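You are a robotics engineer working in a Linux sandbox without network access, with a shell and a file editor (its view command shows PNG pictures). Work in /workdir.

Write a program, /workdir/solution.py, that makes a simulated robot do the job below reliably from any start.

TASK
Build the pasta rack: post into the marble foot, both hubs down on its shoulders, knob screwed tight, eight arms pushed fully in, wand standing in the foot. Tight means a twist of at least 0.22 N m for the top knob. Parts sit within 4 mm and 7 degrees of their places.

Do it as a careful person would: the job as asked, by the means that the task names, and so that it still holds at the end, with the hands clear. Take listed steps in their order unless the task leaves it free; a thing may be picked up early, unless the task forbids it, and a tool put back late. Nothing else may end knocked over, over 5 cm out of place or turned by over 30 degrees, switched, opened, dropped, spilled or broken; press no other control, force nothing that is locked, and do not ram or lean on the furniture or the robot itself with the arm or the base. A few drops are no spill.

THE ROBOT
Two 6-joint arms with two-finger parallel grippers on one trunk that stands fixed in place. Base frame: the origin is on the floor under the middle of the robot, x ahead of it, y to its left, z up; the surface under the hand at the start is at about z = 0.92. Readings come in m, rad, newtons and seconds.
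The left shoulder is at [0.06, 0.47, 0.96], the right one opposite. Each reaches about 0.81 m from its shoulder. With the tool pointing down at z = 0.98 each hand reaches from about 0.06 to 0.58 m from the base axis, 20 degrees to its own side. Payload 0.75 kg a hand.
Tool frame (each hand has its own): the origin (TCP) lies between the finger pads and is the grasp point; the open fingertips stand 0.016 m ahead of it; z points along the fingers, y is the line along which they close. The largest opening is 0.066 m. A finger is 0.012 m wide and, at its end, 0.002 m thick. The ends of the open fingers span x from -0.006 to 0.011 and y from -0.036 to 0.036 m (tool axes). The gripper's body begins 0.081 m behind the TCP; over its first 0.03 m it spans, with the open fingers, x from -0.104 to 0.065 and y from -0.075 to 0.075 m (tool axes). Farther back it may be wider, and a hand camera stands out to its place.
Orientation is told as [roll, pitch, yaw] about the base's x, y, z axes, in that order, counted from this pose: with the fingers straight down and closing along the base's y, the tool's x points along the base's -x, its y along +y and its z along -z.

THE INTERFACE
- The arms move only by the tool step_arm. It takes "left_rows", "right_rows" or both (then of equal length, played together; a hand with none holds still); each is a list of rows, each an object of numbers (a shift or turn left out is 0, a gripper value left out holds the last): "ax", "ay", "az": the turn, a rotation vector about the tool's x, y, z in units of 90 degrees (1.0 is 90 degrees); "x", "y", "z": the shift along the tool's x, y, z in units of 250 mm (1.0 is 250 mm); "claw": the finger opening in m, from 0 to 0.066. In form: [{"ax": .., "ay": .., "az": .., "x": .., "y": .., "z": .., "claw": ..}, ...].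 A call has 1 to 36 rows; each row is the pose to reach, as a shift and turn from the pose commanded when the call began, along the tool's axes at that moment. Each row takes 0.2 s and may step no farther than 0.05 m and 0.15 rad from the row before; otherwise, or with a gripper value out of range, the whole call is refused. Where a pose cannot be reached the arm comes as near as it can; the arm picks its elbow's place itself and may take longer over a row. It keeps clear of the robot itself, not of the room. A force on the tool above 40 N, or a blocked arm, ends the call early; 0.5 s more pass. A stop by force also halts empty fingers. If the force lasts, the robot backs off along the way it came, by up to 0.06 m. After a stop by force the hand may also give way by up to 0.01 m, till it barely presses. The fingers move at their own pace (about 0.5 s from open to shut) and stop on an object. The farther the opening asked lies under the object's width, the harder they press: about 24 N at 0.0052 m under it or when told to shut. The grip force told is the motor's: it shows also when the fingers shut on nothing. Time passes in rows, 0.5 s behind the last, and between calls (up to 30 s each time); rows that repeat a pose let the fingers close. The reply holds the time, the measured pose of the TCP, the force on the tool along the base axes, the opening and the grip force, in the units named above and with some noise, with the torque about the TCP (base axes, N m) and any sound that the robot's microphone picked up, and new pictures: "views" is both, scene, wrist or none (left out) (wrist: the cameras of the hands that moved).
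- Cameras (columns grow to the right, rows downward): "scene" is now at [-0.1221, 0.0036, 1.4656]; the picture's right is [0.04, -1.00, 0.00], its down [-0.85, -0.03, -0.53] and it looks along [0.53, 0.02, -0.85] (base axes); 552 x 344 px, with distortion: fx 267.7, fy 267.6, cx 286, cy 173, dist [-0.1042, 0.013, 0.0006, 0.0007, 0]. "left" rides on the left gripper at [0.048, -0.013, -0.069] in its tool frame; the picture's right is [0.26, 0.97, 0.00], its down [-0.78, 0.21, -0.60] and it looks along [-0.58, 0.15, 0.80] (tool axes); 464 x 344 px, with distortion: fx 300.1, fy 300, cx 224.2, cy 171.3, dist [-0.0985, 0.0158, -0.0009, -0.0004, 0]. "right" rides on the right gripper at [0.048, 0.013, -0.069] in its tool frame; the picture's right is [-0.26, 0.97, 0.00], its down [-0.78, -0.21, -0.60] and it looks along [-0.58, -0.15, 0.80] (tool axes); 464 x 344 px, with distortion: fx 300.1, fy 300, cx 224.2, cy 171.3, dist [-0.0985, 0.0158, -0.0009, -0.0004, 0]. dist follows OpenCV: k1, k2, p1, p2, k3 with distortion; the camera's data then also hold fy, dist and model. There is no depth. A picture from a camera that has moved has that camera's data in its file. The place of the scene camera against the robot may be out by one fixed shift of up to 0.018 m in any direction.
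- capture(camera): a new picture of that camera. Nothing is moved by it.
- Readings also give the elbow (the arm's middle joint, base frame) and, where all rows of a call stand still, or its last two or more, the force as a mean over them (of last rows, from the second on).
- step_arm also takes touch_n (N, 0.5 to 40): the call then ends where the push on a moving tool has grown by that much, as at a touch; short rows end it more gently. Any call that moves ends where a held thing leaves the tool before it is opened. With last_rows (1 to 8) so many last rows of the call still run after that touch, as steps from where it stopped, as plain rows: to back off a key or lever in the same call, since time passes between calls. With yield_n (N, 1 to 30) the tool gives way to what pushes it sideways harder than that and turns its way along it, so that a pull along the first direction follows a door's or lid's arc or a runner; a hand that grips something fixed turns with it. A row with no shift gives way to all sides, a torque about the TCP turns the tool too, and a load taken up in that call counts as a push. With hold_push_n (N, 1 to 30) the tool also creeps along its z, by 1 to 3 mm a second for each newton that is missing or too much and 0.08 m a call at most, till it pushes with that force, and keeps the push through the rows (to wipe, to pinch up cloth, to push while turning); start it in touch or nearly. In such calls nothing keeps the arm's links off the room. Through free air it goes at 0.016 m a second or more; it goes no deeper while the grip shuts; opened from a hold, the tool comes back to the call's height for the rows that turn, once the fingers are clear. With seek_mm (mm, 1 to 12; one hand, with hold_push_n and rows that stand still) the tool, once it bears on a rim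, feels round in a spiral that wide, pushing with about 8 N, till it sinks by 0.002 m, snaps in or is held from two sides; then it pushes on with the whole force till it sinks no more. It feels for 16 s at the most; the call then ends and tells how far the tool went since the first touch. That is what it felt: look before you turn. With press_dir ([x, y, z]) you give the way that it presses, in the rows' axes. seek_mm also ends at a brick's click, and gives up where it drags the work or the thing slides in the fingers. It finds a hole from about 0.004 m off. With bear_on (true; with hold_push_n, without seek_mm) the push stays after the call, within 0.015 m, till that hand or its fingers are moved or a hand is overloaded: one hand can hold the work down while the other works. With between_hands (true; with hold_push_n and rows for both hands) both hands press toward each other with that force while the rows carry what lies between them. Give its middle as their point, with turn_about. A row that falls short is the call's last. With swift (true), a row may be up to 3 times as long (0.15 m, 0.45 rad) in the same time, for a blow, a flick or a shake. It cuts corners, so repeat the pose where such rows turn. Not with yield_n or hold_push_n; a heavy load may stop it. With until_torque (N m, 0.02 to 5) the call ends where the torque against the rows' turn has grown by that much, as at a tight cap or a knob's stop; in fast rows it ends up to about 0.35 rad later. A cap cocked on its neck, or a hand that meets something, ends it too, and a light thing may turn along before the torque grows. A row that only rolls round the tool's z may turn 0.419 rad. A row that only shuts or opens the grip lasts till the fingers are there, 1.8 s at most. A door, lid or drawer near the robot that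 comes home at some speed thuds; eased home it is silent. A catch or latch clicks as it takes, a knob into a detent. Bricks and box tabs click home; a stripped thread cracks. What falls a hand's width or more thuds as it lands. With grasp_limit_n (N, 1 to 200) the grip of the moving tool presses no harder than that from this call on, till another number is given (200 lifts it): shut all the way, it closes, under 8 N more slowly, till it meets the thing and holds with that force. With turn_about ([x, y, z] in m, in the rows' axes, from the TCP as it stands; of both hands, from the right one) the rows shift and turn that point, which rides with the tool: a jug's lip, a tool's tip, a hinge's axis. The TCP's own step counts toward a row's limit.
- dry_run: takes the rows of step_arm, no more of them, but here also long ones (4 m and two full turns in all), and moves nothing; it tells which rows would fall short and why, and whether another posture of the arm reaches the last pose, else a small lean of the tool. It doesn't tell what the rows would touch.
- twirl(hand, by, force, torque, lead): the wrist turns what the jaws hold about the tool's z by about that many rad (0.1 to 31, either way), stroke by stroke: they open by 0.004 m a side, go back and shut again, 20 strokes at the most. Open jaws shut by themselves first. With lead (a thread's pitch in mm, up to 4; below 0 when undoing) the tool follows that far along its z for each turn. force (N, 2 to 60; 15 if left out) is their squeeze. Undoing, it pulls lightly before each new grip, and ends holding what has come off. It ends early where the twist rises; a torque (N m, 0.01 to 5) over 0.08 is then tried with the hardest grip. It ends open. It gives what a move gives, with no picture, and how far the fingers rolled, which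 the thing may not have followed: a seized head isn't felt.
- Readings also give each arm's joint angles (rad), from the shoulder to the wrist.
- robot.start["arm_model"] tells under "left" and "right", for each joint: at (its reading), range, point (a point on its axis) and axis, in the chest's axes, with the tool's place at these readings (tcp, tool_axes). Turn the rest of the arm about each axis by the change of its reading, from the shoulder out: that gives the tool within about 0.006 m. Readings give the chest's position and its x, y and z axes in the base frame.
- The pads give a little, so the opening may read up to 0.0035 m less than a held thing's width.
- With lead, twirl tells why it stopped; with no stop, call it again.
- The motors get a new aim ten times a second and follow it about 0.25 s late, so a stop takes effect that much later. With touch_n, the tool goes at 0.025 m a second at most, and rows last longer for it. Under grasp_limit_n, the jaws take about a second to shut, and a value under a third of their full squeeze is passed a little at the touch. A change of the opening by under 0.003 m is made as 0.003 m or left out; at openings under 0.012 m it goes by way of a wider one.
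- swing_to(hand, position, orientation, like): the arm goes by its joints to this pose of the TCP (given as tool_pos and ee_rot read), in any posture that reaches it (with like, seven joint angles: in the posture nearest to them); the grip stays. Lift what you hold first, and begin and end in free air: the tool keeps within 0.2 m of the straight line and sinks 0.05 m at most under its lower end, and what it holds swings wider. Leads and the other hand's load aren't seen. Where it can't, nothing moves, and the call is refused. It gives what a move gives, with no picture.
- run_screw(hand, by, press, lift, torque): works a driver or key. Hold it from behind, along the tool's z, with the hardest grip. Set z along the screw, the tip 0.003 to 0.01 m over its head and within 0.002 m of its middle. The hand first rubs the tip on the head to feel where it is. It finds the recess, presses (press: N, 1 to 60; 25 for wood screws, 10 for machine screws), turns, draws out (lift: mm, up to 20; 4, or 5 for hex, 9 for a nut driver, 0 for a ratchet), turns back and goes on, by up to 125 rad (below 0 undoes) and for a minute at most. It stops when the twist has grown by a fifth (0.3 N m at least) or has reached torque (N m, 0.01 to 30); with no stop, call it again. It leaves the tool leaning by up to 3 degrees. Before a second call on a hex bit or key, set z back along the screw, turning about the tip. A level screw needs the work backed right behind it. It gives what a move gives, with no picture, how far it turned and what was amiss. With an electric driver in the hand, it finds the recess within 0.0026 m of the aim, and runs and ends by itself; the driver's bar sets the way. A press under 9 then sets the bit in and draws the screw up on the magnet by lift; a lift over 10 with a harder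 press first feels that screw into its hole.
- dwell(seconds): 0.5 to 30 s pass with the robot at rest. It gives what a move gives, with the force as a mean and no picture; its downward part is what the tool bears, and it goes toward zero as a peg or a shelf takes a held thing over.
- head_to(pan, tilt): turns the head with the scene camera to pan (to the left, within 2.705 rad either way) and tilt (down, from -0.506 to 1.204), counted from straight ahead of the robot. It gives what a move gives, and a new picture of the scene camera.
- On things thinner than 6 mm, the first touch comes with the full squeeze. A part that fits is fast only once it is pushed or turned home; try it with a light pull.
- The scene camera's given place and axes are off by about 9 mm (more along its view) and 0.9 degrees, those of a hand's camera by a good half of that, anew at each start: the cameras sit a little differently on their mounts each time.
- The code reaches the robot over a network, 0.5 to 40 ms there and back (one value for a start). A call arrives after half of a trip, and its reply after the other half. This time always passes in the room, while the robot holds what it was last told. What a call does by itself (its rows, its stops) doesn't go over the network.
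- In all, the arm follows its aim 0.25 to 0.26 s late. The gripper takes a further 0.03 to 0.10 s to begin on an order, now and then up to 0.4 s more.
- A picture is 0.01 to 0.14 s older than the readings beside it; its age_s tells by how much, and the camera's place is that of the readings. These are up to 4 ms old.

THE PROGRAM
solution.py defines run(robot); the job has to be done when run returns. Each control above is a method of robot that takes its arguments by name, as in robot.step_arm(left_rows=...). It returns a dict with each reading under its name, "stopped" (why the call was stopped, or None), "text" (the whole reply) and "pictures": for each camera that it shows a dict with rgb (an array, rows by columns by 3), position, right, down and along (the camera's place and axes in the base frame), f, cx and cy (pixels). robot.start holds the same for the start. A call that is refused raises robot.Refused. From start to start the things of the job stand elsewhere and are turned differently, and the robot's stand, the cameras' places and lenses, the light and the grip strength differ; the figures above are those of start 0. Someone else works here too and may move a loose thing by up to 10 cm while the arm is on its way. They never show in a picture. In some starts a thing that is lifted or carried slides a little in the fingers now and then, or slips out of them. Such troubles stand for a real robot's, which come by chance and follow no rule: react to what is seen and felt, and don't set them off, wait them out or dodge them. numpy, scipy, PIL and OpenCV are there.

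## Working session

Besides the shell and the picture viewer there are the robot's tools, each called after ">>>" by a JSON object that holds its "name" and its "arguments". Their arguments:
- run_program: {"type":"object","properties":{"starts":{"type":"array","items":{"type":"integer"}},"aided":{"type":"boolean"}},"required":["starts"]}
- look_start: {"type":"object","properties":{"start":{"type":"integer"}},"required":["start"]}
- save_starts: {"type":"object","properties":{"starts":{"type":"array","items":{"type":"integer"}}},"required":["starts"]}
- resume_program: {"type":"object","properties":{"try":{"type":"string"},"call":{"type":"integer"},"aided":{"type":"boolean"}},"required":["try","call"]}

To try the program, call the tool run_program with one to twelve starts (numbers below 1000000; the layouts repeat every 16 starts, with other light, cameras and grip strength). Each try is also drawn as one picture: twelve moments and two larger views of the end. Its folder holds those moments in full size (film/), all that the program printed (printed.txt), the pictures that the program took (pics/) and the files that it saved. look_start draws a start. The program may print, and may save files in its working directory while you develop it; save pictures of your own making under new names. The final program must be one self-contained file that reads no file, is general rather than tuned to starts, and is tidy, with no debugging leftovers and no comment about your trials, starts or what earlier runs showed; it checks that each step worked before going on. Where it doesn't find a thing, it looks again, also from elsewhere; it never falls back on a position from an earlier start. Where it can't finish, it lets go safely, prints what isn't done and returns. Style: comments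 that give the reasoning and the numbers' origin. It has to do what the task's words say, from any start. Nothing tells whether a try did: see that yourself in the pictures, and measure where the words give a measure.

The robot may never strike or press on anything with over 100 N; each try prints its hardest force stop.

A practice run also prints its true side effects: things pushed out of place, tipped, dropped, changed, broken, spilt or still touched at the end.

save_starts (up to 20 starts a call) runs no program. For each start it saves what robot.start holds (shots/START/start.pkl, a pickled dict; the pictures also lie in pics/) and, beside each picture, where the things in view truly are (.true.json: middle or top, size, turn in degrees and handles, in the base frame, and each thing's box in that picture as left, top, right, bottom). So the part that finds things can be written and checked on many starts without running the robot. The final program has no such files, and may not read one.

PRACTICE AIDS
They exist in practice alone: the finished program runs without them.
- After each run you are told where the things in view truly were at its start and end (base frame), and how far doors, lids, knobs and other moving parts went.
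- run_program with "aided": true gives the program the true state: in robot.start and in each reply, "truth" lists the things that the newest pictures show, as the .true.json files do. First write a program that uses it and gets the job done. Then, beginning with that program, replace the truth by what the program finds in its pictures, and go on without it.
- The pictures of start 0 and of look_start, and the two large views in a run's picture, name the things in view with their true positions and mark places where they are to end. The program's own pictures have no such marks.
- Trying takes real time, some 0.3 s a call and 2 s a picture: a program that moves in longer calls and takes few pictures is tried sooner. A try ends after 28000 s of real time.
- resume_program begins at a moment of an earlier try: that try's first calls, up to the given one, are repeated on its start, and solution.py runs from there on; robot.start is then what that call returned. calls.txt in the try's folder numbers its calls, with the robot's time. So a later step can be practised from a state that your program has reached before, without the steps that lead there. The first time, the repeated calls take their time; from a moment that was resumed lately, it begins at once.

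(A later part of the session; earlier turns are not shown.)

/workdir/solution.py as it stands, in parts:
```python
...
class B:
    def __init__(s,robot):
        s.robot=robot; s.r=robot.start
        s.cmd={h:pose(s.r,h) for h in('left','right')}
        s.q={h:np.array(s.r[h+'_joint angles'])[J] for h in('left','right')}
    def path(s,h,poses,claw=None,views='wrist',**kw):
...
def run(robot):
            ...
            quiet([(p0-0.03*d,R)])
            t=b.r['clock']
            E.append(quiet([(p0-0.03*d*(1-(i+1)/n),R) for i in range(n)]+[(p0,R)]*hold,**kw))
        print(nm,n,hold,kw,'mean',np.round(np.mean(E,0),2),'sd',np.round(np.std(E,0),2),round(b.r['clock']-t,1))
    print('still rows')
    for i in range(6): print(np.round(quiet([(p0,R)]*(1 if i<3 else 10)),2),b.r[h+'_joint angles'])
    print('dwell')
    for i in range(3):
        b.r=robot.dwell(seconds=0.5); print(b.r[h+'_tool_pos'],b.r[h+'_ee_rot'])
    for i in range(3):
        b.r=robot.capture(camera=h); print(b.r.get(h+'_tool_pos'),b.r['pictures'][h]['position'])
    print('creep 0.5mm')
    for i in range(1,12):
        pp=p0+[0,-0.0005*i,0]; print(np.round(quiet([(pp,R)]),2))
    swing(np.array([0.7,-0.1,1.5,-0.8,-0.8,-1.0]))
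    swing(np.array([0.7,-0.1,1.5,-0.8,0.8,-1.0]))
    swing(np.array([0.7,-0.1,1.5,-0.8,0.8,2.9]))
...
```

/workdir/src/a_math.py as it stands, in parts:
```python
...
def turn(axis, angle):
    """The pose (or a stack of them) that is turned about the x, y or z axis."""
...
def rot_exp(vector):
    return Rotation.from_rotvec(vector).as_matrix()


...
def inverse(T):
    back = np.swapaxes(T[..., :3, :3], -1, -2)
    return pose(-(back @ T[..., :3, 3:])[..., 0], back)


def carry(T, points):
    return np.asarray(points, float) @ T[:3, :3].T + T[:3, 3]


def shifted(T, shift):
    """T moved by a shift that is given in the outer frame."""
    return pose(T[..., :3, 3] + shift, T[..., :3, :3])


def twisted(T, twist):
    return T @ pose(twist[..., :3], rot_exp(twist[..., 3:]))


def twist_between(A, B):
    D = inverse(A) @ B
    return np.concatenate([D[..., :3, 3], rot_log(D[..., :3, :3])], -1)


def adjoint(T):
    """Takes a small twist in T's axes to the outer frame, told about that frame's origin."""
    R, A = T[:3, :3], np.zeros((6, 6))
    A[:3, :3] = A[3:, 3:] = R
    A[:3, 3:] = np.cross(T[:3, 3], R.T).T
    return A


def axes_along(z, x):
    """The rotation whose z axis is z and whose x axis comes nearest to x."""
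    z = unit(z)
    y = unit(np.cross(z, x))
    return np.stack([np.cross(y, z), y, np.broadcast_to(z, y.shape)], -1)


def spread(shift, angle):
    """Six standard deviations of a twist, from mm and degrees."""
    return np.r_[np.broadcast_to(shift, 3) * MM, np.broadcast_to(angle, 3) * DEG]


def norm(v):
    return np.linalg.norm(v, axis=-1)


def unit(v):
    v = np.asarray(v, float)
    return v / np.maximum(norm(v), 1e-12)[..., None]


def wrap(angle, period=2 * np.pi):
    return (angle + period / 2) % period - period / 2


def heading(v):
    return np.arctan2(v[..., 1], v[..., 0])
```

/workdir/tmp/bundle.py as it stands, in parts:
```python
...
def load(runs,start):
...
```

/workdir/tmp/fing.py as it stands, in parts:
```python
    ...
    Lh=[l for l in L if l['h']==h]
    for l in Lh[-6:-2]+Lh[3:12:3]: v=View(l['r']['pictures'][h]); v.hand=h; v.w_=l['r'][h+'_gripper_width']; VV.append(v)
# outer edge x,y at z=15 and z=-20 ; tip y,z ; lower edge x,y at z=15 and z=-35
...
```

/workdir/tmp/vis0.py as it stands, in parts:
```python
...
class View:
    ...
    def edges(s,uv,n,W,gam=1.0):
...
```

View /workdir/tmp/s1.png

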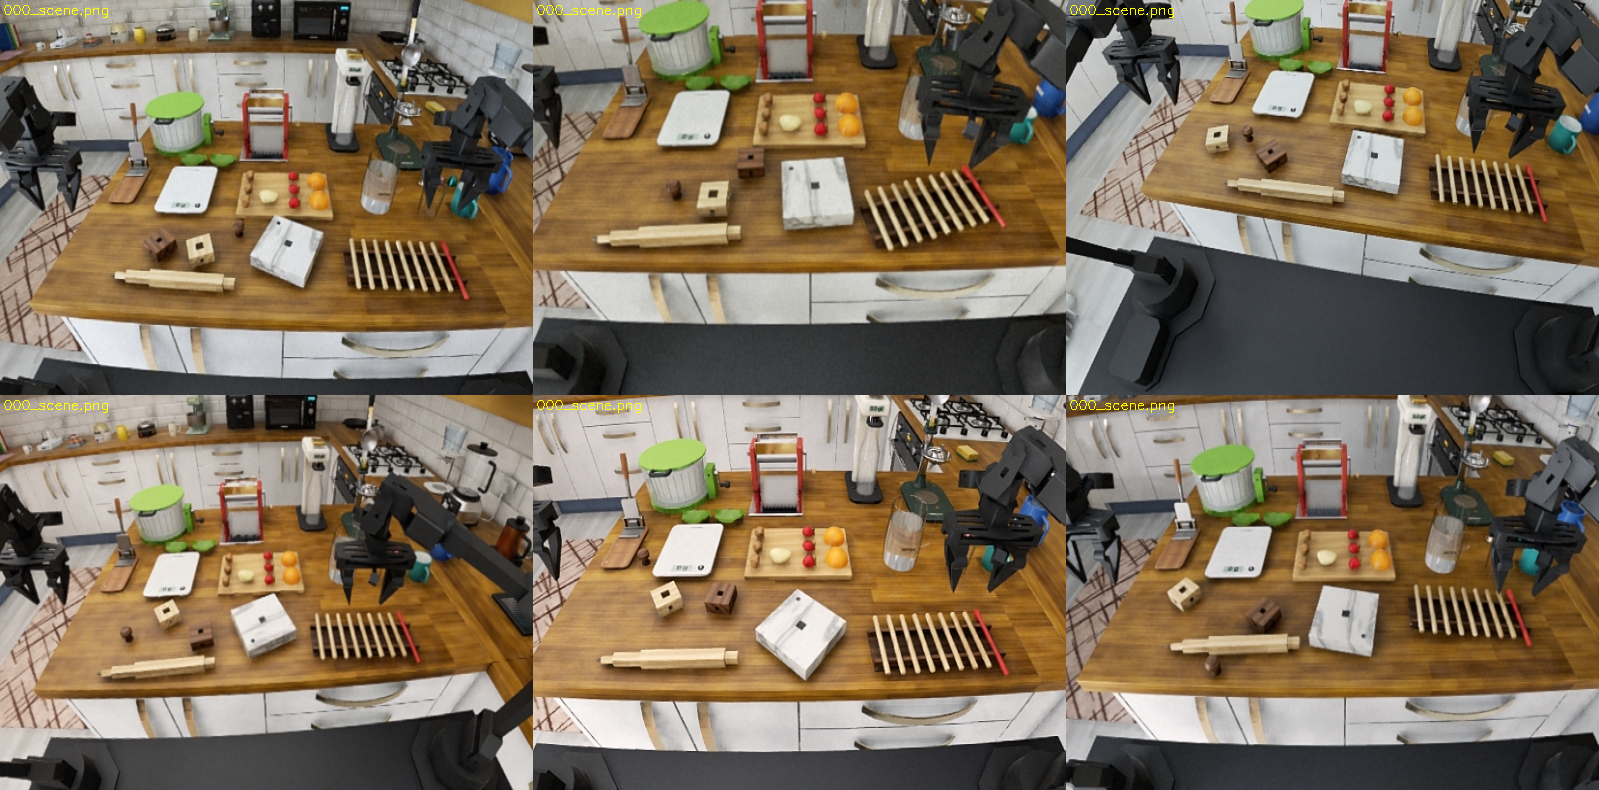

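```bash
cd /workdir && cat > src/b_shapes.py <<'E'
# ---------------------------------------------------------------------------------------------
# Shapes. All sizes are in mm here and were measured in close pictures of the parts.
# ---------------------------------------------------------------------------------------------

class Shape:
    """Edges for the cameras to look for, and boxes for what it hides or may bump into."""

    def __init__(self, girth):
        self.girth = girth * MM          # its smallest width, by which a camera tells its distance
        self.points, self.tangents = np.zeros((0, 3)), np.zeros((0, 3))
        self.sides = np.zeros((0, 3))    # radius, height and slope on a turned surface
        self.caps = np.zeros((0, 4))     # rounded ends: height, flat radius, fillet, way out
        self.boxes, self.halves = np.zeros((0, 4, 4)), np.zeros((0, 3))
        self.cores = np.zeros((0, 3))    # the part of each box that is surely solid

    def edge(self, points, tangents):
        self.points = np.vstack([self.points, points * MM])
        self.tangents = np.vstack([self.tangents, np.broadcast_to(unit(tangents), points.shape)])

    def line(self, a, b, count):
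        a, b = np.array(a, float), np.array(b, float)
        self.edge(a + (0.05 + 0.9 * (np.arange(count)[:, None] + 0.5) / count) * (b - a), b - a)

    def square(self, width, z, count, yaw=0.0):
        corners = carry(turn('z', yaw), [(x * width / 2, y * width / 2, z) for x, y in CORNERS])
        for i in range(4):
            self.line(corners[i - 1], corners[i], count)

    def ring(self, T, radius, count):
        round_ = turn('z', np.arange(count) * 2 * np.pi / count)
        self.edge(carry(T, radius * round_[:, :3, 0]), round_[:, :3, 1] @ T[:3, :3].T)

    def box(self, low, high, yaw=0.0, solid=(1, 1, 1)):
        low, high = np.array(low) * MM, np.array(high) * MM
        self.boxes = np.concatenate([self.boxes, [turn('z', yaw) @ pose((low + high) / 2)]])
        self.halves = np.vstack([self.halves, (high - low) / 2])
        self.cores = np.vstack([self.cores, (high - low) / 2 * solid - 0.3 * MM])
        return self

    def block(self, width, z0, z1, across, along, rims, yaw=0.0):
        for z in rims:
            self.square(width, z, across, yaw)
        for x, y in CORNERS:
            ends = [(x * width / 2, y * width / 2, z) for z in (z0, z1)]
            self.line(*carry(turn('z', yaw), ends), along)
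        self.box((-width / 2, -width / 2, z0), (width / 2, width / 2, z1), yaw)

    def turned(self, r0, z0, r1, z1, count):
        t = (np.arange(count) + 0.5) / count
        sides = [(r0 + t * (r1 - r0)) * MM, (z0 + t * (z1 - z0)) * MM, t * 0 + (r1 - r0) / (z1 - z0)]
        self.sides = np.vstack([self.sides, np.transpose(sides)])

    def cap(self, z, radius, fillet, way):
        self.caps = np.vstack([self.caps, [(z - way * fillet) * MM, (radius - fillet) * MM, fillet * MM, way]])

    def round_box(self, radius, z0, z1):
        self.box((-radius, -radius, z0), (radius, radius, z1), solid=(0.7, 0.7, 0.97))

    def outline(self, eye):
        """Points on the edges and their directions, for an eye at this place; NaN where none."""
        points, tangents = [self.points], [self.tangents]
        r, z, slope = self.sides.T
        graze = (r + slope * (eye[2] - z)) / max(norm(eye[:2]), 1e-6)
        for way in (1, -1):
            a = heading(eye) + way * np.arccos(np.where(abs(graze) < 0.97, graze, np.nan))
            points.append(np.c_[r * np.cos(a), r * np.sin(a), z])
            tangents.append(unit(np.c_[slope * np.cos(a), slope * np.sin(a), np.ones_like(a)]))
        for z, flat, fillet, way in self.caps:
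            sight = unit(z * UP - eye)
            across = unit(np.cross(sight, UP))
            a = np.linspace(-1.1, 1.1, 7)[:, None]
            out = np.cos(a) * way * np.cross(across, sight) + np.sin(a) * across
            radial = out * [1, 1, 0]
            points.append(z * UP + flat * radial / np.hypot(norm(radial), 0.1)[:, None] + fillet * out)
            tangents.append(np.cross(out, sight))
        return np.vstack(points), np.vstack(tangents)


CORNERS = ((1, 1), (-1, 1), (-1, -1), (1, -1))
FOOT_TOP, TENON, SHOULDERS, POST_TOP, STUD_TIP = 35, 28, (220, 285), 314, 328
WAND_HOLE = (52, -52)
HUB, HUB_TOP, ROD, WAND, KNOB_TOP = 64, 30, 140, 165, 38


def foot_shape():
    shape = Shape(150)
    shape.block(150, 0, FOOT_TOP, 14, 3, (0, FOOT_TOP))
    shape.square(19, FOOT_TOP, 4)
    shape.ring(pose(WAND_HOLE + (FOOT_TOP,)), 5.4, 10)
    return shape


def post_shape():
    """From the tenon's end up. The last square step is turned by 45 degrees."""
    shape = Shape(26)
    shape.block(18, 0, TENON, 3, 4, (0,))
    shape.block(26, TENON, SHOULDERS[0], 3, 16, (TENON, SHOULDERS[0]))
    shape.block(20, *SHOULDERS, 3, 8, SHOULDERS[1:])
    shape.block(13, SHOULDERS[1], POST_TOP, 2, 4, (POST_TOP,), 45 * DEG)
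    shape.turned(3, POST_TOP, 3, STUD_TIP, 3)
    shape.cap(STUD_TIP, 3, 0.3, 1)
    shape.round_box(3, POST_TOP, STUD_TIP)
    return shape


def hub_shape(hole):
    """About its middle, for it is the same either way up."""
    shape = Shape(45)
    shape.block(HUB - 0.2, -HUB_TOP / 2, HUB_TOP / 2, 8, 4, (-HUB_TOP / 2, HUB_TOP / 2))
    for way in (1, -1):
        shape.square(hole, way * HUB_TOP / 2, 4)
    for k in range(4):
        shape.ring(turn('z', k * np.pi / 2) @ pose((HUB / 2, 0, 0)) @ turn('y', np.pi / 2), 5.7, 10)
    return shape


def rod_shape():
    shape = Shape(11)
    shape.turned(5.5, 5 - ROD / 2, 5.5, ROD / 2 - 5, 14)
    for way in (1, -1):
        shape.cap(way * ROD / 2, 5.5, 2.0, way)
    shape.round_box(5.5, -ROD / 2, ROD / 2)
    return shape


def wand_shape():
    """About its middle, the head at +z."""
    shape = Shape(10)
    shape.turned(5, 5 - WAND / 2, 5, WAND / 2 - 20, 14)
    shape.cap(-WAND / 2, 5, 1.5, -1)
    shape.cap(WAND / 2, 7, 3, 1)
    shape.round_box(5, -WAND / 2, WAND / 2 - 14)
    shape.round_box(7, WAND / 2 - 14, WAND / 2)
    return shape


def knob_shape():
    shape = Shape(30)
    shape.turned(10, 0, 10, 14, 3)
    shape.turned(17, 22, 17, 30, 3)
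    shape.cap(KNOB_TOP, 17, 8, 1)
    shape.round_box(10, 0, 16)
    shape.round_box(17, 16, KNOB_TOP)
    return shape


def rest_shape():
    """The rods lie along its x axis, across two rails."""
    shape = Shape(100)
    shape.box((-50, -155, 0), (50, 155, 5))
    for way in (1, -1):
        shape.box((way * 35 - 5, -155, 5), (way * 35 + 5, 155, 21), solid=(0.5, 1, 0.2))
    return shape


def finger_shape(way):
    """In tool axes, with y counted from its pad. The lines are its outline in its own camera."""
    shape = Shape(1000)
    flip = np.array([1, way, 1])
    shape.line(flip * (8.74, 2.10, 15), flip * (15.91, 17.03, -20), 14)
    shape.line(flip * (9, -0.09, 15.34), flip * (0.5, -0.09, 15.34), 5)
    shape.line(flip * (-1.09, -0.18, 15), flip * (-19.11, 4.85, -35), 14)
    for x0, x1, thick, z0, z1 in ((-6, 11, 5, 8, 16), (-8, 13, 10, -4, 8), (-14, 17, 17, -20, -4),
                                  (-21, 25, 28, -45, -20), (-21, 32, 36, -81, -45)):
        shape.box((x0, min(0, way * thick), z0), (x1, max(0, way * thick), z1))
    shape.hulls = [flip * np.array(hull) * MM for hull in (
        [(10.5, -1, 16), (10.5, 2, 16), (-1, -1, 16), (-1, 2, 16),
         (25, -1, -45), (25, 21, -45), (-21, -1, -55), (-10, 21, -55)],
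        [(x, y, z) for x, z in ((25, -43), (32, -52), (25, -70), (0, -70)) for y in (-1, 34)])]
    return shape


# The arm's links, each in its own frame. The gripper's body is as the task tells it.
UPPER_ARM = Shape(1000).box((-40, -50, 0), (75, 50, 345))
FOREARM = Shape(1000).box((-40, -50, -35), (40, 50, 325))
GRIPPER = Shape(1000).box((-40, -75, -115), (40, 75, -81)).box((-104, -35, -140), (0, 35, -81))
GRIPPER.box((0, -35, -125), (65, 35, -69)).box((-45, -50, -225), (45, 50, -115))
E
cat > src/c_belief.py <<'E'
# ---------------------------------------------------------------------------------------------
# What the robot believes. The arms are several degrees off their readings, so their errors, the
# cameras' mounts and the places of all parts are estimated together, in one Kalman filter.
# ---------------------------------------------------------------------------------------------

class Belief:
    def __init__(self):
        self.mean, self.cov = np.zeros(0), np.zeros((0, 0))

    def enrol(self, sigmas):
        slot = slice(len(self.mean), len(self.mean) + len(sigmas))
        self.mean = np.pad(self.mean, (0, len(sigmas)))
        self.cov = np.pad(self.cov, (0, len(sigmas)))
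        self.fade(slot, 0.0, sigmas)
        return slot

    def fade(self, slot, keep, sigmas):
        """Keep this share of what is known of a slot, and add new doubt."""
        self.mean[slot] *= keep
        self.cov[slot] *= keep
        self.cov[:, slot] *= keep
        self.cov[slot, slot] += np.diag(np.square(sigmas))


class Thing:
    """A part. Its pose is held in its parent's frame: a hand, another part or (None) the room."""

    def __init__(self, belief, name, shape):
        self.belief, self.name, self.shape = belief, name, shape
        self.slot = belief.enrol(np.zeros(6))
        self.parent = self.anchor = None

    @property
    def known(self):
        return self.anchor is not None

    def put(self, parent, local, sigmas):
        self.parent, self.anchor = parent, local
        self.belief.fade(self.slot, 0.0, sigmas)

    def loosen(self, sigmas):
        self.belief.fade(self.slot, 1.0, sigmas)

    def local(self):
        return twisted(self.anchor, self.belief.mean[self.slot])

    def pose(self):
        return self.parent.pose() @ self.local() if self.parent else self.local()

    def jacobian(self):
        """How its pose follows the belief, as twists in the base frame."""
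        J = self.parent.jacobian() if self.parent else np.zeros((6, len(self.belief.mean)))
        J[:, self.slot] += adjoint(self.pose())
        return J


# The chain of either arm, from robot.start["arm_model"]; the right is the left's mirror image.
# The readings have a seventh joint, the third, that never moves.
SIDES = {'left': -1, 'right': 1}
MOVING = [0, 1, 3, 4, 5, 6]
ELBOW, FORE, HAND = np.array([0.059549, 0, 0.3]), 0.3, 0.1997
ELBOW_KINK = np.arctan2(ELBOW[0], ELBOW[2])
# The joints' ranges less 0.05 rad for their lag; the elbow also stays 0.13 rad short of straight.
LOWEST = np.array([-3.0, -1.76, ELBOW_KINK + 0.13, -3.0, -1.78, -3.0])
HIGHEST = np.array([3.0, 1.17, 3.05, 3.0, 2.15, 3.0])
FINGERS_DOWN = np.diag([-1.0, 1.0, -1.0])
WIDE_OPEN = 0.066


def links(side, q):
    """The frames behind each of the six joints, from the shoulder; the last is the tool's."""
    q = np.moveaxis(np.asarray(q, float), -1, 0)
    waist = turn('z', side * q[0])
    upper = waist @ turn('y', q[1])
    fore = upper @ pose(ELBOW) @ turn('y', q[2])
    rolled = fore @ pose(FORE * UP) @ turn('z', side * q[3])
    bent = rolled @ turn('y', q[4])
    return waist, upper, fore, rolled, bent, bent @ turn('z', side * q[5]) @ pose(HAND * UP)


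def postures(side, T):
    """The two sets of joint angles (elbow up, wrist either way) for a tool pose, or NaN."""
    wrist = T[..., :3, 3] - HAND * T[..., :3, 2]
    out, upper = norm(wrist[..., :2]), norm(ELBOW)
    fold = ((wrist ** 2).sum(-1) - upper ** 2 - FORE ** 2) / (2 * upper * FORE)
    fold = np.arccos(np.where(abs(fold) < 1, fold, np.nan))
    lean = np.arctan2(out, wrist[..., 2]) - np.arctan2(FORE * np.sin(fold), upper + FORE * np.cos(fold))
    M = inverse(turn('z', heading(wrist)) @ turn('y', lean + fold)) @ T
    return np.stack([np.stack([
        side * heading(wrist), lean - ELBOW_KINK, fold + ELBOW_KINK,
        side * np.arctan2(way * M[..., 1, 2], way * M[..., 0, 2]),
        way * np.arccos(np.clip(M[..., 2, 2], -1, 1)),
        side * np.arctan2(way * M[..., 2, 1], -way * M[..., 2, 0])], -1) for way in (1, -1)], -2)


def joint_twists(side, frames):
    """What a turn of each joint does, as twists in the frames' outer frame."""
    axes = np.array([f[:3, k] * (side if k == 2 else 1) for f, k in zip(frames, (2, 1, 1, 2, 1, 2))])
    return np.c_[np.cross([f[:3, 3] for f in frames], axes), axes].T


class Arm:
    # What is left over after joint offsets and the shoulder's place: it changes with the posture.
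    SLOP = spread(0.45, 0.1)
    # The cameras' nominal places on the grippers, as the readings give them.
    MOUNTS = {'left': pose((0.04813, -0.01279, -0.06997), rot_exp([-0.54348, -0.41855, 1.26322])),
              'right': pose((0.04801, 0.01254, -0.06979), rot_exp([-0.44817, -0.58284, 1.75862]))}

    def __init__(self, belief, name):
        self.belief, self.name, self.side = belief, name, SIDES[name]
        self.shoulder = pose((0.06, -0.47 * self.side, 0.96))
        self.offsets = belief.enrol(np.array([1.2, 1.0, 1.2, 3.0, 3.0, 3.5]) * DEG)
        self.base = belief.enrol(spread(5, (0.45, 0.45, 0)))
        self.slop = belief.enrol(self.SLOP)
        self.mount = belief.enrol(spread(2.5, 0.45))
        self.fingers = [Thing(belief, 'finger', finger_shape(way)) for way in (1, -1)]
        for finger in self.fingers:
            finger.put(self, np.eye(4), spread(0.05, 0.02))
        self.q = self.aim = self.width = self.grip = self.force = self.moment = None
        self.claw = WIDE_OPEN

    def read(self, reply):
        """Take up new readings. The told TCP is finer than the told joints, so it refines them."""
        told = {key[len(self.name) + 1:]: value for key, value in reply.items() if key.startswith(self.name + '_')}
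        q = np.array(told['joint angles'])[MOVING]
        frames = [self.shoulder @ f for f in links(self.side, q)]
        tool = pose(told['tool_pos'], Rotation.from_euler('xyz', told['ee_rot']).as_matrix() @ FINGERS_DOWN)
        weight = 1 / spread(0.08, 0.04)
        J = adjoint(inverse(frames[-1])) @ joint_twists(self.side, frames) * weight[:, None]
        q += np.linalg.solve(J.T @ J + np.eye(6) / 0.0006 ** 2, J.T @ (weight * twist_between(frames[-1], tool)))
        if self.q is not None:
            keep = np.exp(-norm(q - self.q) / 1.5)
            self.belief.fade(self.slop, keep, self.SLOP * np.sqrt(1 - keep ** 2))
        self.q, self.width, self.grip = q, told['gripper_width'], told['finger_force']
        self.force, self.moment = np.array(told.get('mean force', told['wrist_force'])), np.array(told['moment'])
        for finger, way in zip(self.fingers, (1, -1)):
            finger.anchor = pose((0, way * self.width / 2, 0))

    def true_base(self):
        return twisted(self.shoulder, self.belief.mean[self.base])

    def frames(self, q):
        base = self.true_base()
        return [base @ f for f in links(self.side, q + self.belief.mean[self.offsets])]

    def pose(self, q=None):
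        """Where the tool truly is at these readings."""
        return twisted(self.frames(self.q if q is None else q)[-1], self.belief.mean[self.slop])

    def jacobian(self, q=None):
        frames = self.frames(self.q if q is None else q)
        J = np.zeros((6, len(self.belief.mean)))
        J[:, self.offsets] = joint_twists(self.side, frames)
        J[:, self.base] = adjoint(self.shoulder)
        J[:, self.slop] = adjoint(frames[-1])
        return J

    def lens(self):
        return twisted(self.MOUNTS[self.name], self.belief.mean[self.mount])

    def solve(self, T):
        """The two readings at which the tool truly is at T; NaN for one that is out of range."""
        slop = twisted(np.eye(4), self.belief.mean[self.slop])
        q = wrap(postures(self.side, inverse(self.true_base()) @ T @ inverse(slop)) - self.belief.mean[self.offsets])
        return np.where(((q > LOWEST) & (q < HIGHEST)).all(-1, keepdims=True), q, np.nan)

    def solve_near(self, T, q):
        """The reading for T in the posture of q, or NaN."""
        both = self.solve(T)
        gaps = np.nan_to_num(abs(both - q[..., None, :]).max(-1), nan=9.0)
        best = np.take_along_axis(both, gaps.argmin(-1)[..., None, None], -2)[..., 0, :]
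        return np.where(gaps.min(-1)[..., None] < 1.4, best, np.nan)

    def ease(self, q):
        """How far (rad) a posture is from joint stops and from a straight wrist or elbow."""
        true = q + self.belief.mean[self.offsets]
        return np.nan_to_num(np.min([(q - LOWEST).min(-1), (HIGHEST - q).min(-1), true[..., 2] - LOWEST[2],
                                     abs(true[..., 4]) - 0.15, abs(q[..., 4]) - 0.15], 0), nan=-1.0)
E
cat > src/d_space.py <<'E'
# ---------------------------------------------------------------------------------------------
# Free space. Everything is a set of boxes, and ways are planned in joint space.
# ---------------------------------------------------------------------------------------------

class Stuck(Exception):
    """A step didn't work; the caller may look again and try anew."""


FAR = 0.04      # gaps are only worked out up to this
# Besides the worktop and the robot's own stand: the kitchen's things stand behind the parts, a
# row of low ones first, then jugs and machines. Their zones are kept free as a whole.
WORKTOP = Shape(1000).box((200, -1200, 0), (1500, 1200, 920))
ROOM = Shape(1000).box((-400, -700, 0), (200, 700, 890)).box((-400, -130, 0), (0, 130, 1700))
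ROOM.box((690, -900, 0), (1500, 900, 1400)).box((540, -900, 0), (700, -230, 1090))
BACK_ROW = Shape(1000).box((550, -230, 0), (700, 900, 990))
PLINTH = Shape(1000).box((-170, -90, -80), (90, 90, 45))


def boxes_of(shape, T):
    return T[..., None, :, :] @ shape.boxes, shape.halves


def joined(sets):
    return np.concatenate([s[0] for s in sets], -3), np.concatenate([s[1] for s in sets])


def gaps_between(moving, others):
    """For each of n placings of a set of boxes, its least gap to the other boxes.

    The gap is the widest separation along the 15 axes that can part two boxes."""
    (A, half_a), (B, half_b) = moving, others
    B = np.broadcast_to(B, (len(A),) + B.shape[-3:])
    reach_a, reach_b = (np.einsum('nkij,kj->nki', abs(T[..., :3, :3]), h) for T, h in ((A, half_a), (B, half_b)))
    apart = abs(A[:, :, None, :3, 3] - B[:, None, :, :3, 3]) - reach_a[:, :, None] - reach_b[:, None]
    n, i, j = np.nonzero((apart < FAR).all(-1))
    D = inverse(A[n, i]) @ B[n, j]
    own, their = np.broadcast_to(np.eye(3), (len(n), 3, 3)), np.swapaxes(D[:, :3, :3], 1, 2)
    axes = unit(np.concatenate([own, their, np.cross(own[:, :, None], their[:, None]).reshape(-1, 9, 3)], 1))
    gap = (abs(axes @ D[:, :3, 3:]) - abs(axes) @ half_a[i, :, None]
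           - abs(axes @ D[:, :3, :3]) @ half_b[j, :, None])[..., 0]
    least = np.full(len(A), FAR)
    np.minimum.at(least, n, np.where(norm(axes) > 0.5, gap, -1.0).max(1))
    return least


def hand_boxes(arm, tool, width):
    """The gripper's body and its fingers, as two sets."""
    fingers = [boxes_of(f.shape, tool @ pose((0, way * width / 2, 0))) for f, way in zip(arm.fingers, (1, -1))]
    return boxes_of(GRIPPER, tool), joined(fingers)


def arm_boxes(arm, q, width):
    frames = arm.frames(q)
    return joined([boxes_of(UPPER_ARM, frames[1]), boxes_of(FOREARM, frames[2]), *hand_boxes(arm, frames[-1], width)])


class Space:
    """What one arm may bump into, with the fingers this wide and these (shape, pose) loads."""

    def __init__(self, arm, obstacles, width, loads=(), touched=()):
        self.arm, self.width, self.loads = arm, width, loads
        self.obstacles = joined(obstacles)
        self.touched = joined(touched) if touched else None     # these only fingers and load may touch
        self.plinth = boxes_of(PLINTH, arm.shoulder)

    def gaps(self, q):
        frames = self.arm.frames(np.atleast_2d(q))
        body, fingers = hand_boxes(self.arm, frames[-1], self.width)
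        upper, fore = boxes_of(UPPER_ARM, frames[1]), boxes_of(FOREARM, frames[2])
        loads = [boxes_of(shape, frames[-1] @ T) for shape, T in self.loads]
        hand = joined([body, fingers] + loads)
        gaps = [gaps_between(joined([upper, fore, hand]), self.obstacles),
                gaps_between(hand, self.plinth), gaps_between(hand, upper)]
        if loads:
            gaps.append(gaps_between(joined(loads), fore))
        if self.touched:
            gaps.append(gaps_between(joined([upper, fore, body]), self.touched))
        return np.min(gaps, 0)

    def route(self, start, goal, margin, random):
        """Joint angles to go by, from start to goal (RRT-connect, then shortcuts), or None."""
        ends = np.array([start, goal])
        at_ends = np.minimum(self.gaps(ends) - 1.5 * MM, margin)

        def free(a, b):
            q = np.linspace(a, b, int(abs(b - a) @ SWEEP / 0.012) + 2)
            # Near its ends a way may be as tight as they are.
            from_ends = abs(q[:, None] - ends) @ SWEEP
            needed = np.minimum(margin, (at_ends + 0.1 * np.maximum(from_ends - 0.03, 0)).min(1))
            return all((self.gaps(q[part]) >= needed[part]).all()
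                       for part in (slice(2, None, 5), np.arange(len(q)) % 5 != 2) if len(q[part]))

        if free(start, goal):
            return [start, goal]
        trees = [([start], [None]), ([goal], [None])]
        for attempt in range(900):
            (nodes, parents), (others, _) = trees[attempt % 2], trees[1 - attempt % 2]
            wish = np.clip(start + random.random() * (goal - start) + random.normal(size=6) * ROAM, LOWEST, HIGHEST)
            near = int((abs(nodes - wish) @ SWEEP).argmin())
            new = nodes[near] + (wish - nodes[near]) * min(1, random.uniform(0.05, 0.4) / (abs(wish - nodes[near]) @ SWEEP))
            if not free(nodes[near], new):
                continue
            nodes.append(new)
            parents.append(near)
            meet = int((abs(others - new) @ SWEEP).argmin())
            if free(new, others[meet]):
                way = []
                for (nodes, parents), k in zip(trees, (len(nodes) - 1, meet)[::1 - 2 * (attempt % 2)]):
                    way.reverse()
                    while k is not None:
                        way.append(nodes[k])
                        k = parents[k]
                return self.shortened(way, free)
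        return None

    @staticmethod
    def shortened(way, free):
        short, k = [way[0]], 0
        while k < len(way) - 1:
            k = next(j for j in range(len(way) - 1, k, -1) if j == k + 1 or free(way[k], way[j]))
            short.append(way[k])
        for _ in range(3):
            for k in range(1, len(short) - 1):
                nearer = short[k] + 0.35 * ((short[k - 1] + short[k + 1]) / 2 - short[k])
                if free(short[k - 1], nearer) and free(nearer, short[k + 1]):
                    short[k] = nearer
        return short


SWEEP = np.array([0.6, 0.6, 0.45, 0.2, 0.22, 0.12])     # m that the hand sweeps per rad of each joint
ROAM = np.array([0.4, 0.5, 0.5, 0.8, 0.8, 0.8])
E
cat > src/e_motion.py <<'E'
# ---------------------------------------------------------------------------------------------
# Moving. A joint stands still while its aim moves within a band of friction, and trails the aim
# by that band's edge. So every aim is set ahead by the edge, and the edges are learnt as it goes.
# ---------------------------------------------------------------------------------------------

class Motion:
    BAND = np.array([0.002, 0.014, 0.007, 0.004, 0.003, 0.002])     # half its width, in rad
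    STILL = 0.00015 / SWEEP

    def __init__(self, robot, arms):
        self.robot, self.arms = robot, arms
        self.reply = None
        self.edges = {arm: np.zeros((2, 6)) for arm in arms}        # learnt, going up and down
        self.ways = {arm: np.zeros(6) for arm in arms}
        self.take(robot.start)
        for arm in arms:
            arm.aim = arm.q.copy()

    def take(self, reply):
        self.reply = reply
        for arm in self.arms:
            arm.read(reply)

    def lag(self, arm, q, ways):
        """Reading minus aim for joints that have last moved these ways (1, -1 or 0: not known)."""
        _, _, fore, rolled, _, tool = links(arm.side, q)
        out = [float(f[:3, 3] @ turn('z', arm.side * q[0])[:3, 0]) for f in (fore, rolled, tool)]
        sag = np.array([0, 0.02 * out[0] + 0.02 * out[1] + 0.012 * out[2], 0.003, 0, 0, 0])
        up, down = self.edges[arm]
        return sag - ways * self.BAND + (up + down) / 2 + ways * (up - down) / 2

    def told_pose(self, arm, q):
        return arm.shoulder @ links(arm.side, q)[-1]

    def sync(self, arm):
        """Make the aim known again: swing_to is the one call that takes it outright."""
        aim = np.clip(arm.q - self.lag(arm, arm.q, np.zeros(6)), LOWEST, HIGHEST)
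        T = self.told_pose(arm, aim)
        angles = Rotation.from_matrix(T[:3, :3] @ FINGERS_DOWN).as_euler('xyz')
        self.take(self.robot.swing_to(hand=arm.name, position=T[:3, 3].tolist(), orientation=angles.tolist(),
                                      like=np.insert(aim, 2, 0.0).tolist()))
        arm.aim, self.ways[arm] = aim, np.zeros(6)

    def play(self, arm, aims, **options):
        """Send joint aims as rows, split to stay under 0.05 m and 0.15 rad a row and 36 a call."""
        rows = [arm.aim]
        for aim in aims:
            step = twist_between(self.told_pose(arm, rows[-1]), self.told_pose(arm, aim))
            count = int(max(norm(step[:3]) / 0.04, norm(step[3:]) / 0.125, abs(aim - rows[-1]).max() / 0.16)) + 1
            rows += list(np.linspace(rows[-1], aim, count + 1)[1:])
        views = options.pop('views', 'none')
        for first in range(1, len(rows), 36):
            batch = np.array(rows[first:first + 36])
            steps = twist_between(self.told_pose(arm, arm.aim), self.told_pose(arm, batch))
            steps /= [0.25] * 3 + [np.pi / 2] * 3
            sent = [dict(zip(('x', 'y', 'z', 'ax', 'ay', 'az'), step.tolist()), claw=arm.claw) for step in steps]
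            self.take(self.robot.step_arm(**{arm.name + '_rows': sent}, **options,
                                          views=views if first + 36 >= len(rows) else 'none'))
            arm.aim = batch[-1]
            short = any(key.startswith(arm.name + ' hand') for key in self.reply)
            if self.reply['stopped'] or short or abs(arm.q - arm.aim).max() > 0.3:
                arm.aim, self.ways[arm] = None, np.zeros(6)
                raise Stuck(f'the {arm.name} arm was stopped: {self.reply["stopped"] or "out of reach"}')

    def follow(self, arm, path, hold=0, learn=1.0, **options):
        """Lead the joints through these readings, one row each, then hold still for some rows."""
        at, aim, ways, aims = arm.q, arm.aim, self.ways[arm], []
        for q in path:
            moves = abs(q - at) > self.STILL
            ways = np.where(moves, np.sign(q - at), ways)
            aim, at = np.where(moves, q - self.lag(arm, q, ways), aim), np.where(moves, q, at)
            aims.append(aim)
        moved, travel = at != arm.q, norm(at - arm.q)
        self.play(arm, aims + [aim] * hold, **options)
        self.ways[arm] = ways
        surprise = np.where(moved, arm.q - aim - self.lag(arm, arm.q, ways), 0) * learn
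        # After a long way the sag has changed, which moves both edges; else only the one in use.
        shared = min(travel / 0.5, 0.7)
        self.edges[arm] += surprise * np.array([np.where(ways > 0, 1, shared), np.where(ways < 0, 1, shared)])
        self.edges[arm] = np.clip(self.edges[arm], -0.025, 0.025)

    def travel(self, arm, way, **options):
        """Go along a planned way, with a halt at each corner so that it isn't cut."""
        path = []
        for a, b in zip(way, way[1:]):
            tools = self.told_pose(arm, np.linspace(a, b, 9))
            steps = twist_between(tools[:-1], tools[1:])
            count = int(8 * max(norm(steps[:, :3]).max() / 0.036, norm(steps[:, 3:]).max() / 0.115)) + 2
            path += [a + (b - a) * t for t in np.r_[0.3, 1:count, count - 0.3, count, count] / count]
        self.follow(arm, path, **options)

    def line(self, arm, goal, step):
        """Readings along the straight way to a true pose, in steps (m) of at most this length."""
        start = arm.pose()
        whole = twist_between(start, goal)
        count = int(max(norm(whole[:3]), 0.2 * norm(whole[3:])) / step) + 1
        path = [arm.q]
        for T in twisted(start, np.arange(1, count + 1)[:, None] / count * whole):
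            path.append(arm.solve_near(T, path[-1]))
        if np.isnan(path).any():
            raise Stuck(f'the {arm.name} arm cannot go straight to its goal')
        return path[1:]

    def glide(self, arm, goal, step=0.012, **options):
        self.follow(arm, self.line(arm, goal, step), **options)

    def miss(self, arm, goal, point=(0, 0, 0)):
        """How far a point that rides with the tool is from its goal; 1 degree counts as 1.5 mm."""
        tool = arm.pose()
        return max(norm(carry(tool, point) - carry(goal, point)), norm(twist_between(tool, goal)[3:]) * 1.5 * MM / DEG)

    def settle(self, arm, goal, within=0.4 * MM, point=(0, 0, 0), tries=5):
        for _ in range(tries):
            if self.miss(arm, goal, point) < within:
                break
            self.glide(arm, goal, hold=1)

    def fingers(self, arm, width, rows=3, **options):
        arm.claw = float(np.clip(width, 0, WIDE_OPEN))
        self.play(arm, [arm.aim] * rows, **options)
E
cat > build.py <<'E'
"""python3 build.py [dev_main]  -> solution.py (dev: imports the library, runs tmp/<dev_main>.py)"""
import sys,glob
src='\n\n'.join(open(f).read().rstrip('\n')+'\n' for f in sorted(glob.glob('/workdir/src/*.py')))
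open('/workdir/tmp/lib.py','w').write(src)
if len(sys.argv)>1:
    if sys.argv[1]=='final': open('/workdir/solution.py','w').write(src)
    else: open('/workdir/solution.py','w').write(src+'\n\n'+open('/workdir/tmp/dev.py').read()+'\n\n'+open(f'/workdir/tmp/{sys.argv[1]}.py').read())
E
cat > tmp/dev.py <<'E'
import pickle, json, time, os, sys
np.set_printoptions(suppress=True, linewidth=190, precision=2)
CAL0 = {'left': ([0.5,-0.26,-0.02,-1.85,-3.1,-5.98], [-10.6,-2.65,0.1,0.53,0.31,0], [-1.9,0.4,-4.1,0.25,-0.7,-0.27]),
        'right': ([-1.57,0.02,0.21,4.73,-0.16,3.17], [0.6,-3.0,-1.1,0.32,-0.09,0], [0.8,0.5,0.4,0,0,0.09])}
U6 = np.array([MM]*3+[DEG]*3)
def known_cal(arm):
    o,b,m = CAL0[arm.name]; B = arm.belief
    B.fade(arm.offsets,0,np.full(6,0.1*DEG)); B.fade(arm.base,0,spread(0.5,0.05)); B.fade(arm.mount,0,spread(0.3,0.05))
    B.mean[arm.offsets]=np.array(o)*DEG; B.mean[arm.base]=np.array(b)*U6; B.mean[arm.mount]=np.array(m)*U6
def true_pose(t):
    c=np.array(t['centre']); y=t['yaw']*DEG; n=t['name']
    if n=='rack post': return pose([c[0],c[1],0.933])@turn('z',y)@turn('y',np.pi/2)@pose((0,0,-0.164))
    if n=='rack arm': return pose([c[0],c[1],0.9405])@turn('z',y)@turn('y',np.pi/2)
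    if n=='red wand': return pose([c[0],c[1],0.9405])@turn('z',y+np.pi/2)@turn('y',np.pi/2)
    if n=='notched rest': return pose([c[0],c[1],0.92])@turn('z',y+np.pi/2)
    if 'hub' in n: return pose([c[0],c[1],0.935])@turn('z',y)
    return pose([c[0],c[1],0.92])@turn('z',y)
class Spy:
    """Counts calls and logs replies."""
    def __init__(s,robot,n=0): s.r=robot; s.start=robot.start; s.Refused=robot.Refused; s.n=n; s.log=[]
    def __getattr__(s,k):
        if k in('r','log','n'): raise AttributeError(k)
        f=getattr(s.r,k)
        def g(**kw):
            r=f(**kw); s.n+=1; s.log.append((k,kw,r)); return r
        return g
E
cat > tmp/x1.py <<'E'
def run(robot):
    R=Spy(robot); B=Belief(); arms=[Arm(B,'left'),Arm(B,'right')]; M=Motion(R,arms); rnd=np.random.default_rng(0)
    for a in arms: known_cal(a); M.sync(a)
    truth=json.load(open('/workdir/shots/0/pics/000_scene.true.json'))['things']
    sh={'marble foot':foot_shape(),'rack post':post_shape(),'pale hub':hub_shape(21),'dark hub':hub_shape(14.2),'rack arm':rod_shape(),'red wand':wand_shape(),'top knob':knob_shape(),'notched rest':rest_shape()}
    things=[(t['name'],sh[t['name']],true_pose(t)) for t in truth if t['name'] in sh]; P={n:T for n,s,T in things}
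    def space(a):
        o=arms[1-arms.index(a)]
        return Space(a,[boxes_of(s,np.eye(4)) for s in(WORKTOP,ROOM,BACK_ROW)]+[boxes_of(s,T) for n,s,T in things]+[arm_boxes(o,o.q,o.width)],a.width)
    LAG=[]; PIC=[]
    of=M.follow
    def follow(arm,path,**kw):
        q0=arm.q.copy(); of(arm,path,**kw); LAG.append((arm.name,q0,np.array(path),arm.aim.copy(),arm.q.copy(),M.ways[arm].copy()))
    M.follow=follow
    def go(a,q,**kw):
        t=time.time(); w=space(a).route(a.q,q,0.02,rnd)
        if w is None: print('no way'); return False
        t=time.time()-t; M.travel(a,w,**kw); print(a.name,len(w),round(t,2),'miss',np.round(M.miss(a,a.pose(q))*1e3,1),np.round((a.q-q)*1e3),end=' ')
        return True
    def look(a,target,dist,el,az=None):
        n=400; azs=rnd.uniform(-np.pi,np.pi,n) if az is None else az+rnd.normal(size=n)*0.15; els=(el+rnd.normal(size=n)*4)*DEG
        d=np.c_[np.cos(els)*np.cos(azs),np.cos(els)*np.sin(azs),np.sin(els)]
        C=pose(target+dist*d,axes_along(-d,rnd.normal(size=(n,3))))@turn('x',-0.15)
        q=a.solve(C@inverse(a.lens())).reshape(-1,6); q=q[a.ease(q)>0.05]; q=q[space(a).gaps(q)>0.015]
        if not len(q): print('no view'); return
        q=q[(abs(q-a.q)@SWEEP).argmin()]
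        if not go(a,q): return
        T=a.pose(q); e=[]
        for i in range(4): M.glide(a,T,hold=1,views='wrist' if i==3 else 'none'); e.append(M.miss(a,T)*1e3)
        print(np.array(e)); PIC.append((a.name,M.reply))
    L,Rr=arms
    k=P['top knob'][:3,3]+[0,0,0.02]
    for dist,el,az in((0.14,70,None),(0.14,45,None),(0.14,30,2.5),(0.16,25,1.5),(0.14,55,0.3),(0.2,35,3.3)): look(L,k,dist,el,az)
    for dist,el,az in((0.14,70,None),(0.14,45,2.5)): look(L,carry(P['rack post'],(0,0,0.31)),dist,el,az)
    for n in('pale hub','dark hub'): look(L,P[n][:3,3],0.15,40)
    go(L,np.array([0.3,-0.4,1.6,0.3,1.6,0.2])); print()
    for z,dist,el in((0.07,0.14,80),(0.07,0.14,45),(-0.07,0.14,80),(-0.07,0.14,45),(0,0.2,50)): look(Rr,carry(P['red wand'],(0,0,z)),dist,el)
    for z,dist,el in((0.07,0.135,85),(0.07,0.14,45),(-0.07,0.135,85),(-0.07,0.14,45)): look(Rr,carry(P['rack arm'],(0,0.13,z)),dist,el)
    look(Rr,carry(P['marble foot'],(0.052,-0.052,0.035)),0.15,75); look(Rr,carry(P['marble foot'],(0,0,0.035)),0.15,80)
    # stiffness: press with shut fingers on the foot's top
    a=Rr; p=carry(P['marble foot'],(0,-0.045,0.035)); T=pose(p,axes_along(unit([0.35,0.45,-0.8]),[-0.6,-0.8,0]))@pose((0,0,-0.016))
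    q=a.solve(shifted(T,[0,0,0.03])); q=q[a.ease(q).argmax()]; go(a,q); M.fingers(a,0); M.settle(a,shifted(T,[0,0,0.012])); print()
    for dz in np.arange(8,-30,-3):
        M.follow(a,[a.solve_near(shifted(T,[0,0,dz*MM]),a.q)],hold=2,learn=0); print(dz,(a.pose()[:3,3]-T[:3,3])*1e3,a.force,np.round((a.q-a.aim)*1e3))
        if a.force[2]>30: break
    M.glide(a,shifted(T,[0,0,0.05]))
    pickle.dump((LAG,PIC),open('log.pkl','wb')); print(R.n,M.reply['clock'])
E
python3 build.py x1 && python3 - <<'E'
import sys; sys.path.insert(0,'/workdir/tmp')
from lib import *
import pickle,time
s=pickle.load(open('/workdir/shots/0/start.pkl','rb'))
B=Belief(); a=Arm(B,'right'); a.read(s); print(a.q,a.solve(a.pose()),a.pose()[:3,3],s['right_tool_pos'])
sp=Space(a,[boxes_of(x,np.eye(4)) for x in(WORKTOP,ROOM,BACK_ROW)],0.066); t=time.time(); print(sp.gaps(a.q+np.random.randn(50,6)*0.3).round(3),time.time()-t)
for sh in(knob_shape(),rod_shape(),foot_shape()): print([x.shape for x in sh.outline(np.array([0.1,0,0.2]))])
E
```

```text
[8.57138468e-01 3.77066631e-03 1.27795988e+00 8.64986081e-05
 1.87124424e+00 8.59057596e-01] [[8.57138468e-01 3.77066631e-03 1.27795988e+00 8.64986081e-05
  1.87124424e+00 8.59057596e-01]
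 [           nan            nan            nan            nan
             nan            nan]] [ 0.28645411 -0.20845296  1.14560333] [0.2864, -0.2085, 1.1456]
[-0.036  0.04   0.04   0.04   0.04   0.03   0.04   0.04   0.04   0.04
 -0.132  0.034  0.039  0.04   0.04  -0.006 -0.007  0.04   0.04   0.04
  0.04   0.04   0.04   0.04   0.04   0.04   0.022  0.04   0.04   0.04
  0.04   0.04   0.04   0.04  -0.032  0.007  0.04   0.04   0.002  0.04
  0.04   0.04   0.04  -0.03   0.006  0.04   0.04   0.04   0.04   0.04 ] 0.0018265247344970703
[(19, 3), (19, 3)]
[(42, 3), (42, 3)]
[(150, 3), (150, 3)]
```

>>> {"name": "run_program", "arguments": {"starts": [0], "aided": true}}

```text
start 0: the program ran to its end; ended at 210 s after 130 calls; force stops 0; side effects: none; picture: runs/007_start0/film.png
truly, at the start (base frame, m): marble foot middle [0.381, 0.0, 0.937], turned 16.0 degrees; rack post middle [0.311, 0.324, 0.933], turned 93.0 degrees; pale hub middle [0.433, 0.272, 0.935], turned 66.0 degrees; dark hub middle [0.415, 0.155, 0.935], turned -67.0 degrees; rack arm middle [0.354, -0.142, 0.941], turned 12.0 degrees; rack arm middle [0.36, -0.175, 0.941], turned 12.0 degrees; rack arm middle [0.367, -0.207, 0.941], turned 12.0 degrees; rack arm middle [0.373, -0.239, 0.941], turned 12.0 degrees; rack arm middle [0.38, -0.272, 0.941], turned 12.0 degrees; rack arm middle [0.387, -0.304, 0.941], turned 12.0 degrees; rack arm middle [0.393, -0.336, 0.941], turned 12.0 degrees; rack arm middle [0.4, -0.369, 0.941], turned 12.0 degrees; red wand middle [0.399, -0.402, 0.941], turned -78.0 degrees; top knob middle [0.378, 0.397, 0.939], turned 126.0 degrees; notched rest middle [0.38, -0.273, 0.93], turned -78.0 degrees; water jug middle [0.62, -0.32, 1.0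], turned -90.0 degrees
truly, at the end (base frame, m): marble foot middle [0.381, 0.0, 0.937], turned 16.0 degrees; rack post middle [0.311, 0.324, 0.933], turned 93.0 degrees; pale hub middle [0.5, 0.231, 0.935], turned 66.0 degrees; dark hub middle [0.415, 0.155, 0.935], turned -67.0 degrees; rack arm middle [0.354, -0.142, 0.941], turned 12.0 degrees; rack arm middle [0.36, -0.175, 0.941], turned 12.0 degrees; rack arm middle [0.367, -0.207, 0.941], turned 12.0 degrees; rack arm middle [0.373, -0.239, 0.941], turned 12.0 degrees; rack arm middle [0.38, -0.272, 0.941], turned 12.0 degrees; rack arm middle [0.387, -0.304, 0.941], turned 12.0 degrees; rack arm middle [0.393, -0.336, 0.941], turned 12.0 degrees; rack arm middle [0.4, -0.369, 0.941], turned 12.0 degrees; red wand middle [0.399, -0.402, 0.941], turned -78.0 degrees; top knob middle [0.378, 0.397, 0.939], turned 126.0 degrees; strawberry middle [0.58, -0.03, 0.949], turned -178.0 degrees; orange half middle [0.6, -0.11, 0.951], turned -168.0 degrees
truly, parts that move: kitchen scale tare button slides from 0 (shut) to 2 (open) mm: -0 at the start, -0 to -0 on the way, -0 at the end; peninsula top drawer slides from 0 (shut) to 395 (open) mm: 0 at the start, 0 to 0 on the way, 0 at the end
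left 2 0.0 miss 1.2 [-2.  2.  0.  2.  6. -3.] [1.97 1.35 1.07 1.1 ]
left 3 0.03 miss 1.7 [-0.  2.  3.  1.  3. -0.] [1.81 1.06 0.3  1.1 ]
left 3 0.03 miss 1.1 [-1. -3. -1. -2.  2.  5.] [1.33 0.78 0.17 0.45]
left 3 0.04 miss 0.6 [ 0. -4.  1.  0. -3. -2.] [1.02 0.55 1.09 0.83]
left 3 0.03 miss 1.3 [-2.  1. -3. -2.  7.  2.] [1.88 0.41 0.37 0.26]
left 2 0.0 miss 1.2 [ 1.  1. -3. -4.  1.  7.] [0.75 0.72 0.83 0.75]
left 2 0.0 miss 1.1 [ 1.  0.  4. -1. -5. -4.] [1.92 1.44 2.08 0.67]
left 2 0.0 miss 1.1 [ 2.  0. -3.  1.  1. -1.] [0.45 0.53 0.53 1.35]
left 3 0.03 miss 1.6 [ 2. -1.  3. -4.  1.  4.] [0.69 1.41 1.37 0.2 ]
left 3 0.02 miss 0.8 [ 0. -3.  2.  0. -0. -1.] [0.91 1.67 3.78 2.05]
left 2 0.01 miss 1.4 [ 2. -2. -2. -0.  1. -1.] 
right 2 0.0 miss 1.3 [-1.  0. -0.  7.  1. -5.] [0.99 0.78 0.25 0.22]
right 5 0.08 miss 1.8 [-0.  1.  4. -1. -0. -3.] [1.14 0.8  1.49 1.1 ]
right 3 0.02 miss 0.9 [ 1. -1.  1. -5. -5.  5.] [0.86 0.78 0.88 0.23]
right 3 0.03 miss 1.2 [-1. -1. -3.  0.  2.  1.] [1.28 1.82 1.09 0.71]
right 2 0.0 miss 1.2 [ 0. -2.  3. -2.  2. -3.] [0.61 1.61 0.47 1.33]
right 2 0.0 miss 1.5 [-0. -3. -1.  2.  2. -6.] [1.01 0.7  0.9  0.74]
right 3 0.02 miss 1.6 [-0.  4. -1.  1.  3. 11.] [0.54 0.68 0.5  0.67]
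right 3 0.01 miss 1.7 [-1.  2. -0. -2. -5. -1.] [1.48 0.31 0.06 0.45]
right 3 0.02 miss 1.4 [ 1. -0.  2.  5.  0. -7.] [0.71 0.65 0.97 0.22]
right 3 0.01 miss 1.2 [-0. -1.  2.  3.  4. -3.] [0.66 1.18 1.18 0.63]
right 2 0.0 miss 1.1 [-1. -2.  4. -3. -4.  9.] [0.64 0.71 0.78 1.11]
right 3 0.02 miss 2.2 [-1. -0.  2.  4.  7. -8.] 
8 [-0.15  0.66  8.83] [1.29 2.04 4.21] [ 3.  1.  6.  1.  0. -0.]
5 [0.13 0.8  6.32] [1.19 2.01 4.85] [ 2.  2.  4.  1.  2. -0.]
2 [0.97 1.43 4.8 ] [0.87 1.61 7.42] [ 2.  1.  1. -2. -0.  3.]
-1 [1.49 1.94 4.7 ] [ 0.69  1.89 10.21] [ 2. -2. -2. -2.  1.  3.]
-4 [2.18 2.48 4.7 ] [ 0.95  1.47 12.64] [ 2. -5. -5. -5. -1.  6.]
-7 [2.44 2.63 4.71] [ 0.14  1.6  15.68] [  2. -10.  -6.  -7.  -1.   7.]
-10 [2.86 3.04 4.65] [-0.43  0.65 16.43] [  2. -14.  -8.  -7.   0.   7.]
-13 [3.01 3.18 4.53] [-0.18  0.3  19.28] [  2. -19.  -8.  -7.  -2.   6.]
-16 [2.98 3.1  4.58] [ 0.    0.51 20.98] [  1. -24. -10.  -1.  -6.   3.]
-19 [3.53 3.98 4.61] [-1.12 -0.91 22.92] [ -4. -29.  -9.   1.  -6.  -2.]
-22 [3.48 4.01 4.59] [-1.73 -3.61 22.1 ] [ -3. -33. -13.  -0.  -6.  -1.]
-25 [3.85 4.65 4.55] [-1.4  -2.84 25.55] [ -1. -38. -12. -10.  -5.  10.]
-28 [4.17 4.74 4.55] [-2.01 -1.8  28.56] [  1. -42. -14.   0. -10.  -1.]
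130 210.1
```

```bash
cd /workdir && python3 - <<'E'
import glob,cv2,numpy as np
F=sorted(glob.glob('runs/007_start0/pics/*_left.png'))[1:]+sorted(glob.glob('runs/007_start0/pics/*_right.png'))[1:]
ims=[cv2.resize(cv2.imread(f)[0:260,100:360],(260,260)) for f in F]
ims+= [ims[0]*0]*(24-len(ims))
im=np.vstack([np.hstack(ims[i:i+6]) for i in range(0,24,6)]); cv2.imwrite('tmp/s1.png',(255*(im/255.)**0.75).astype(np.uint8))
E
```

```text
(no output)
```

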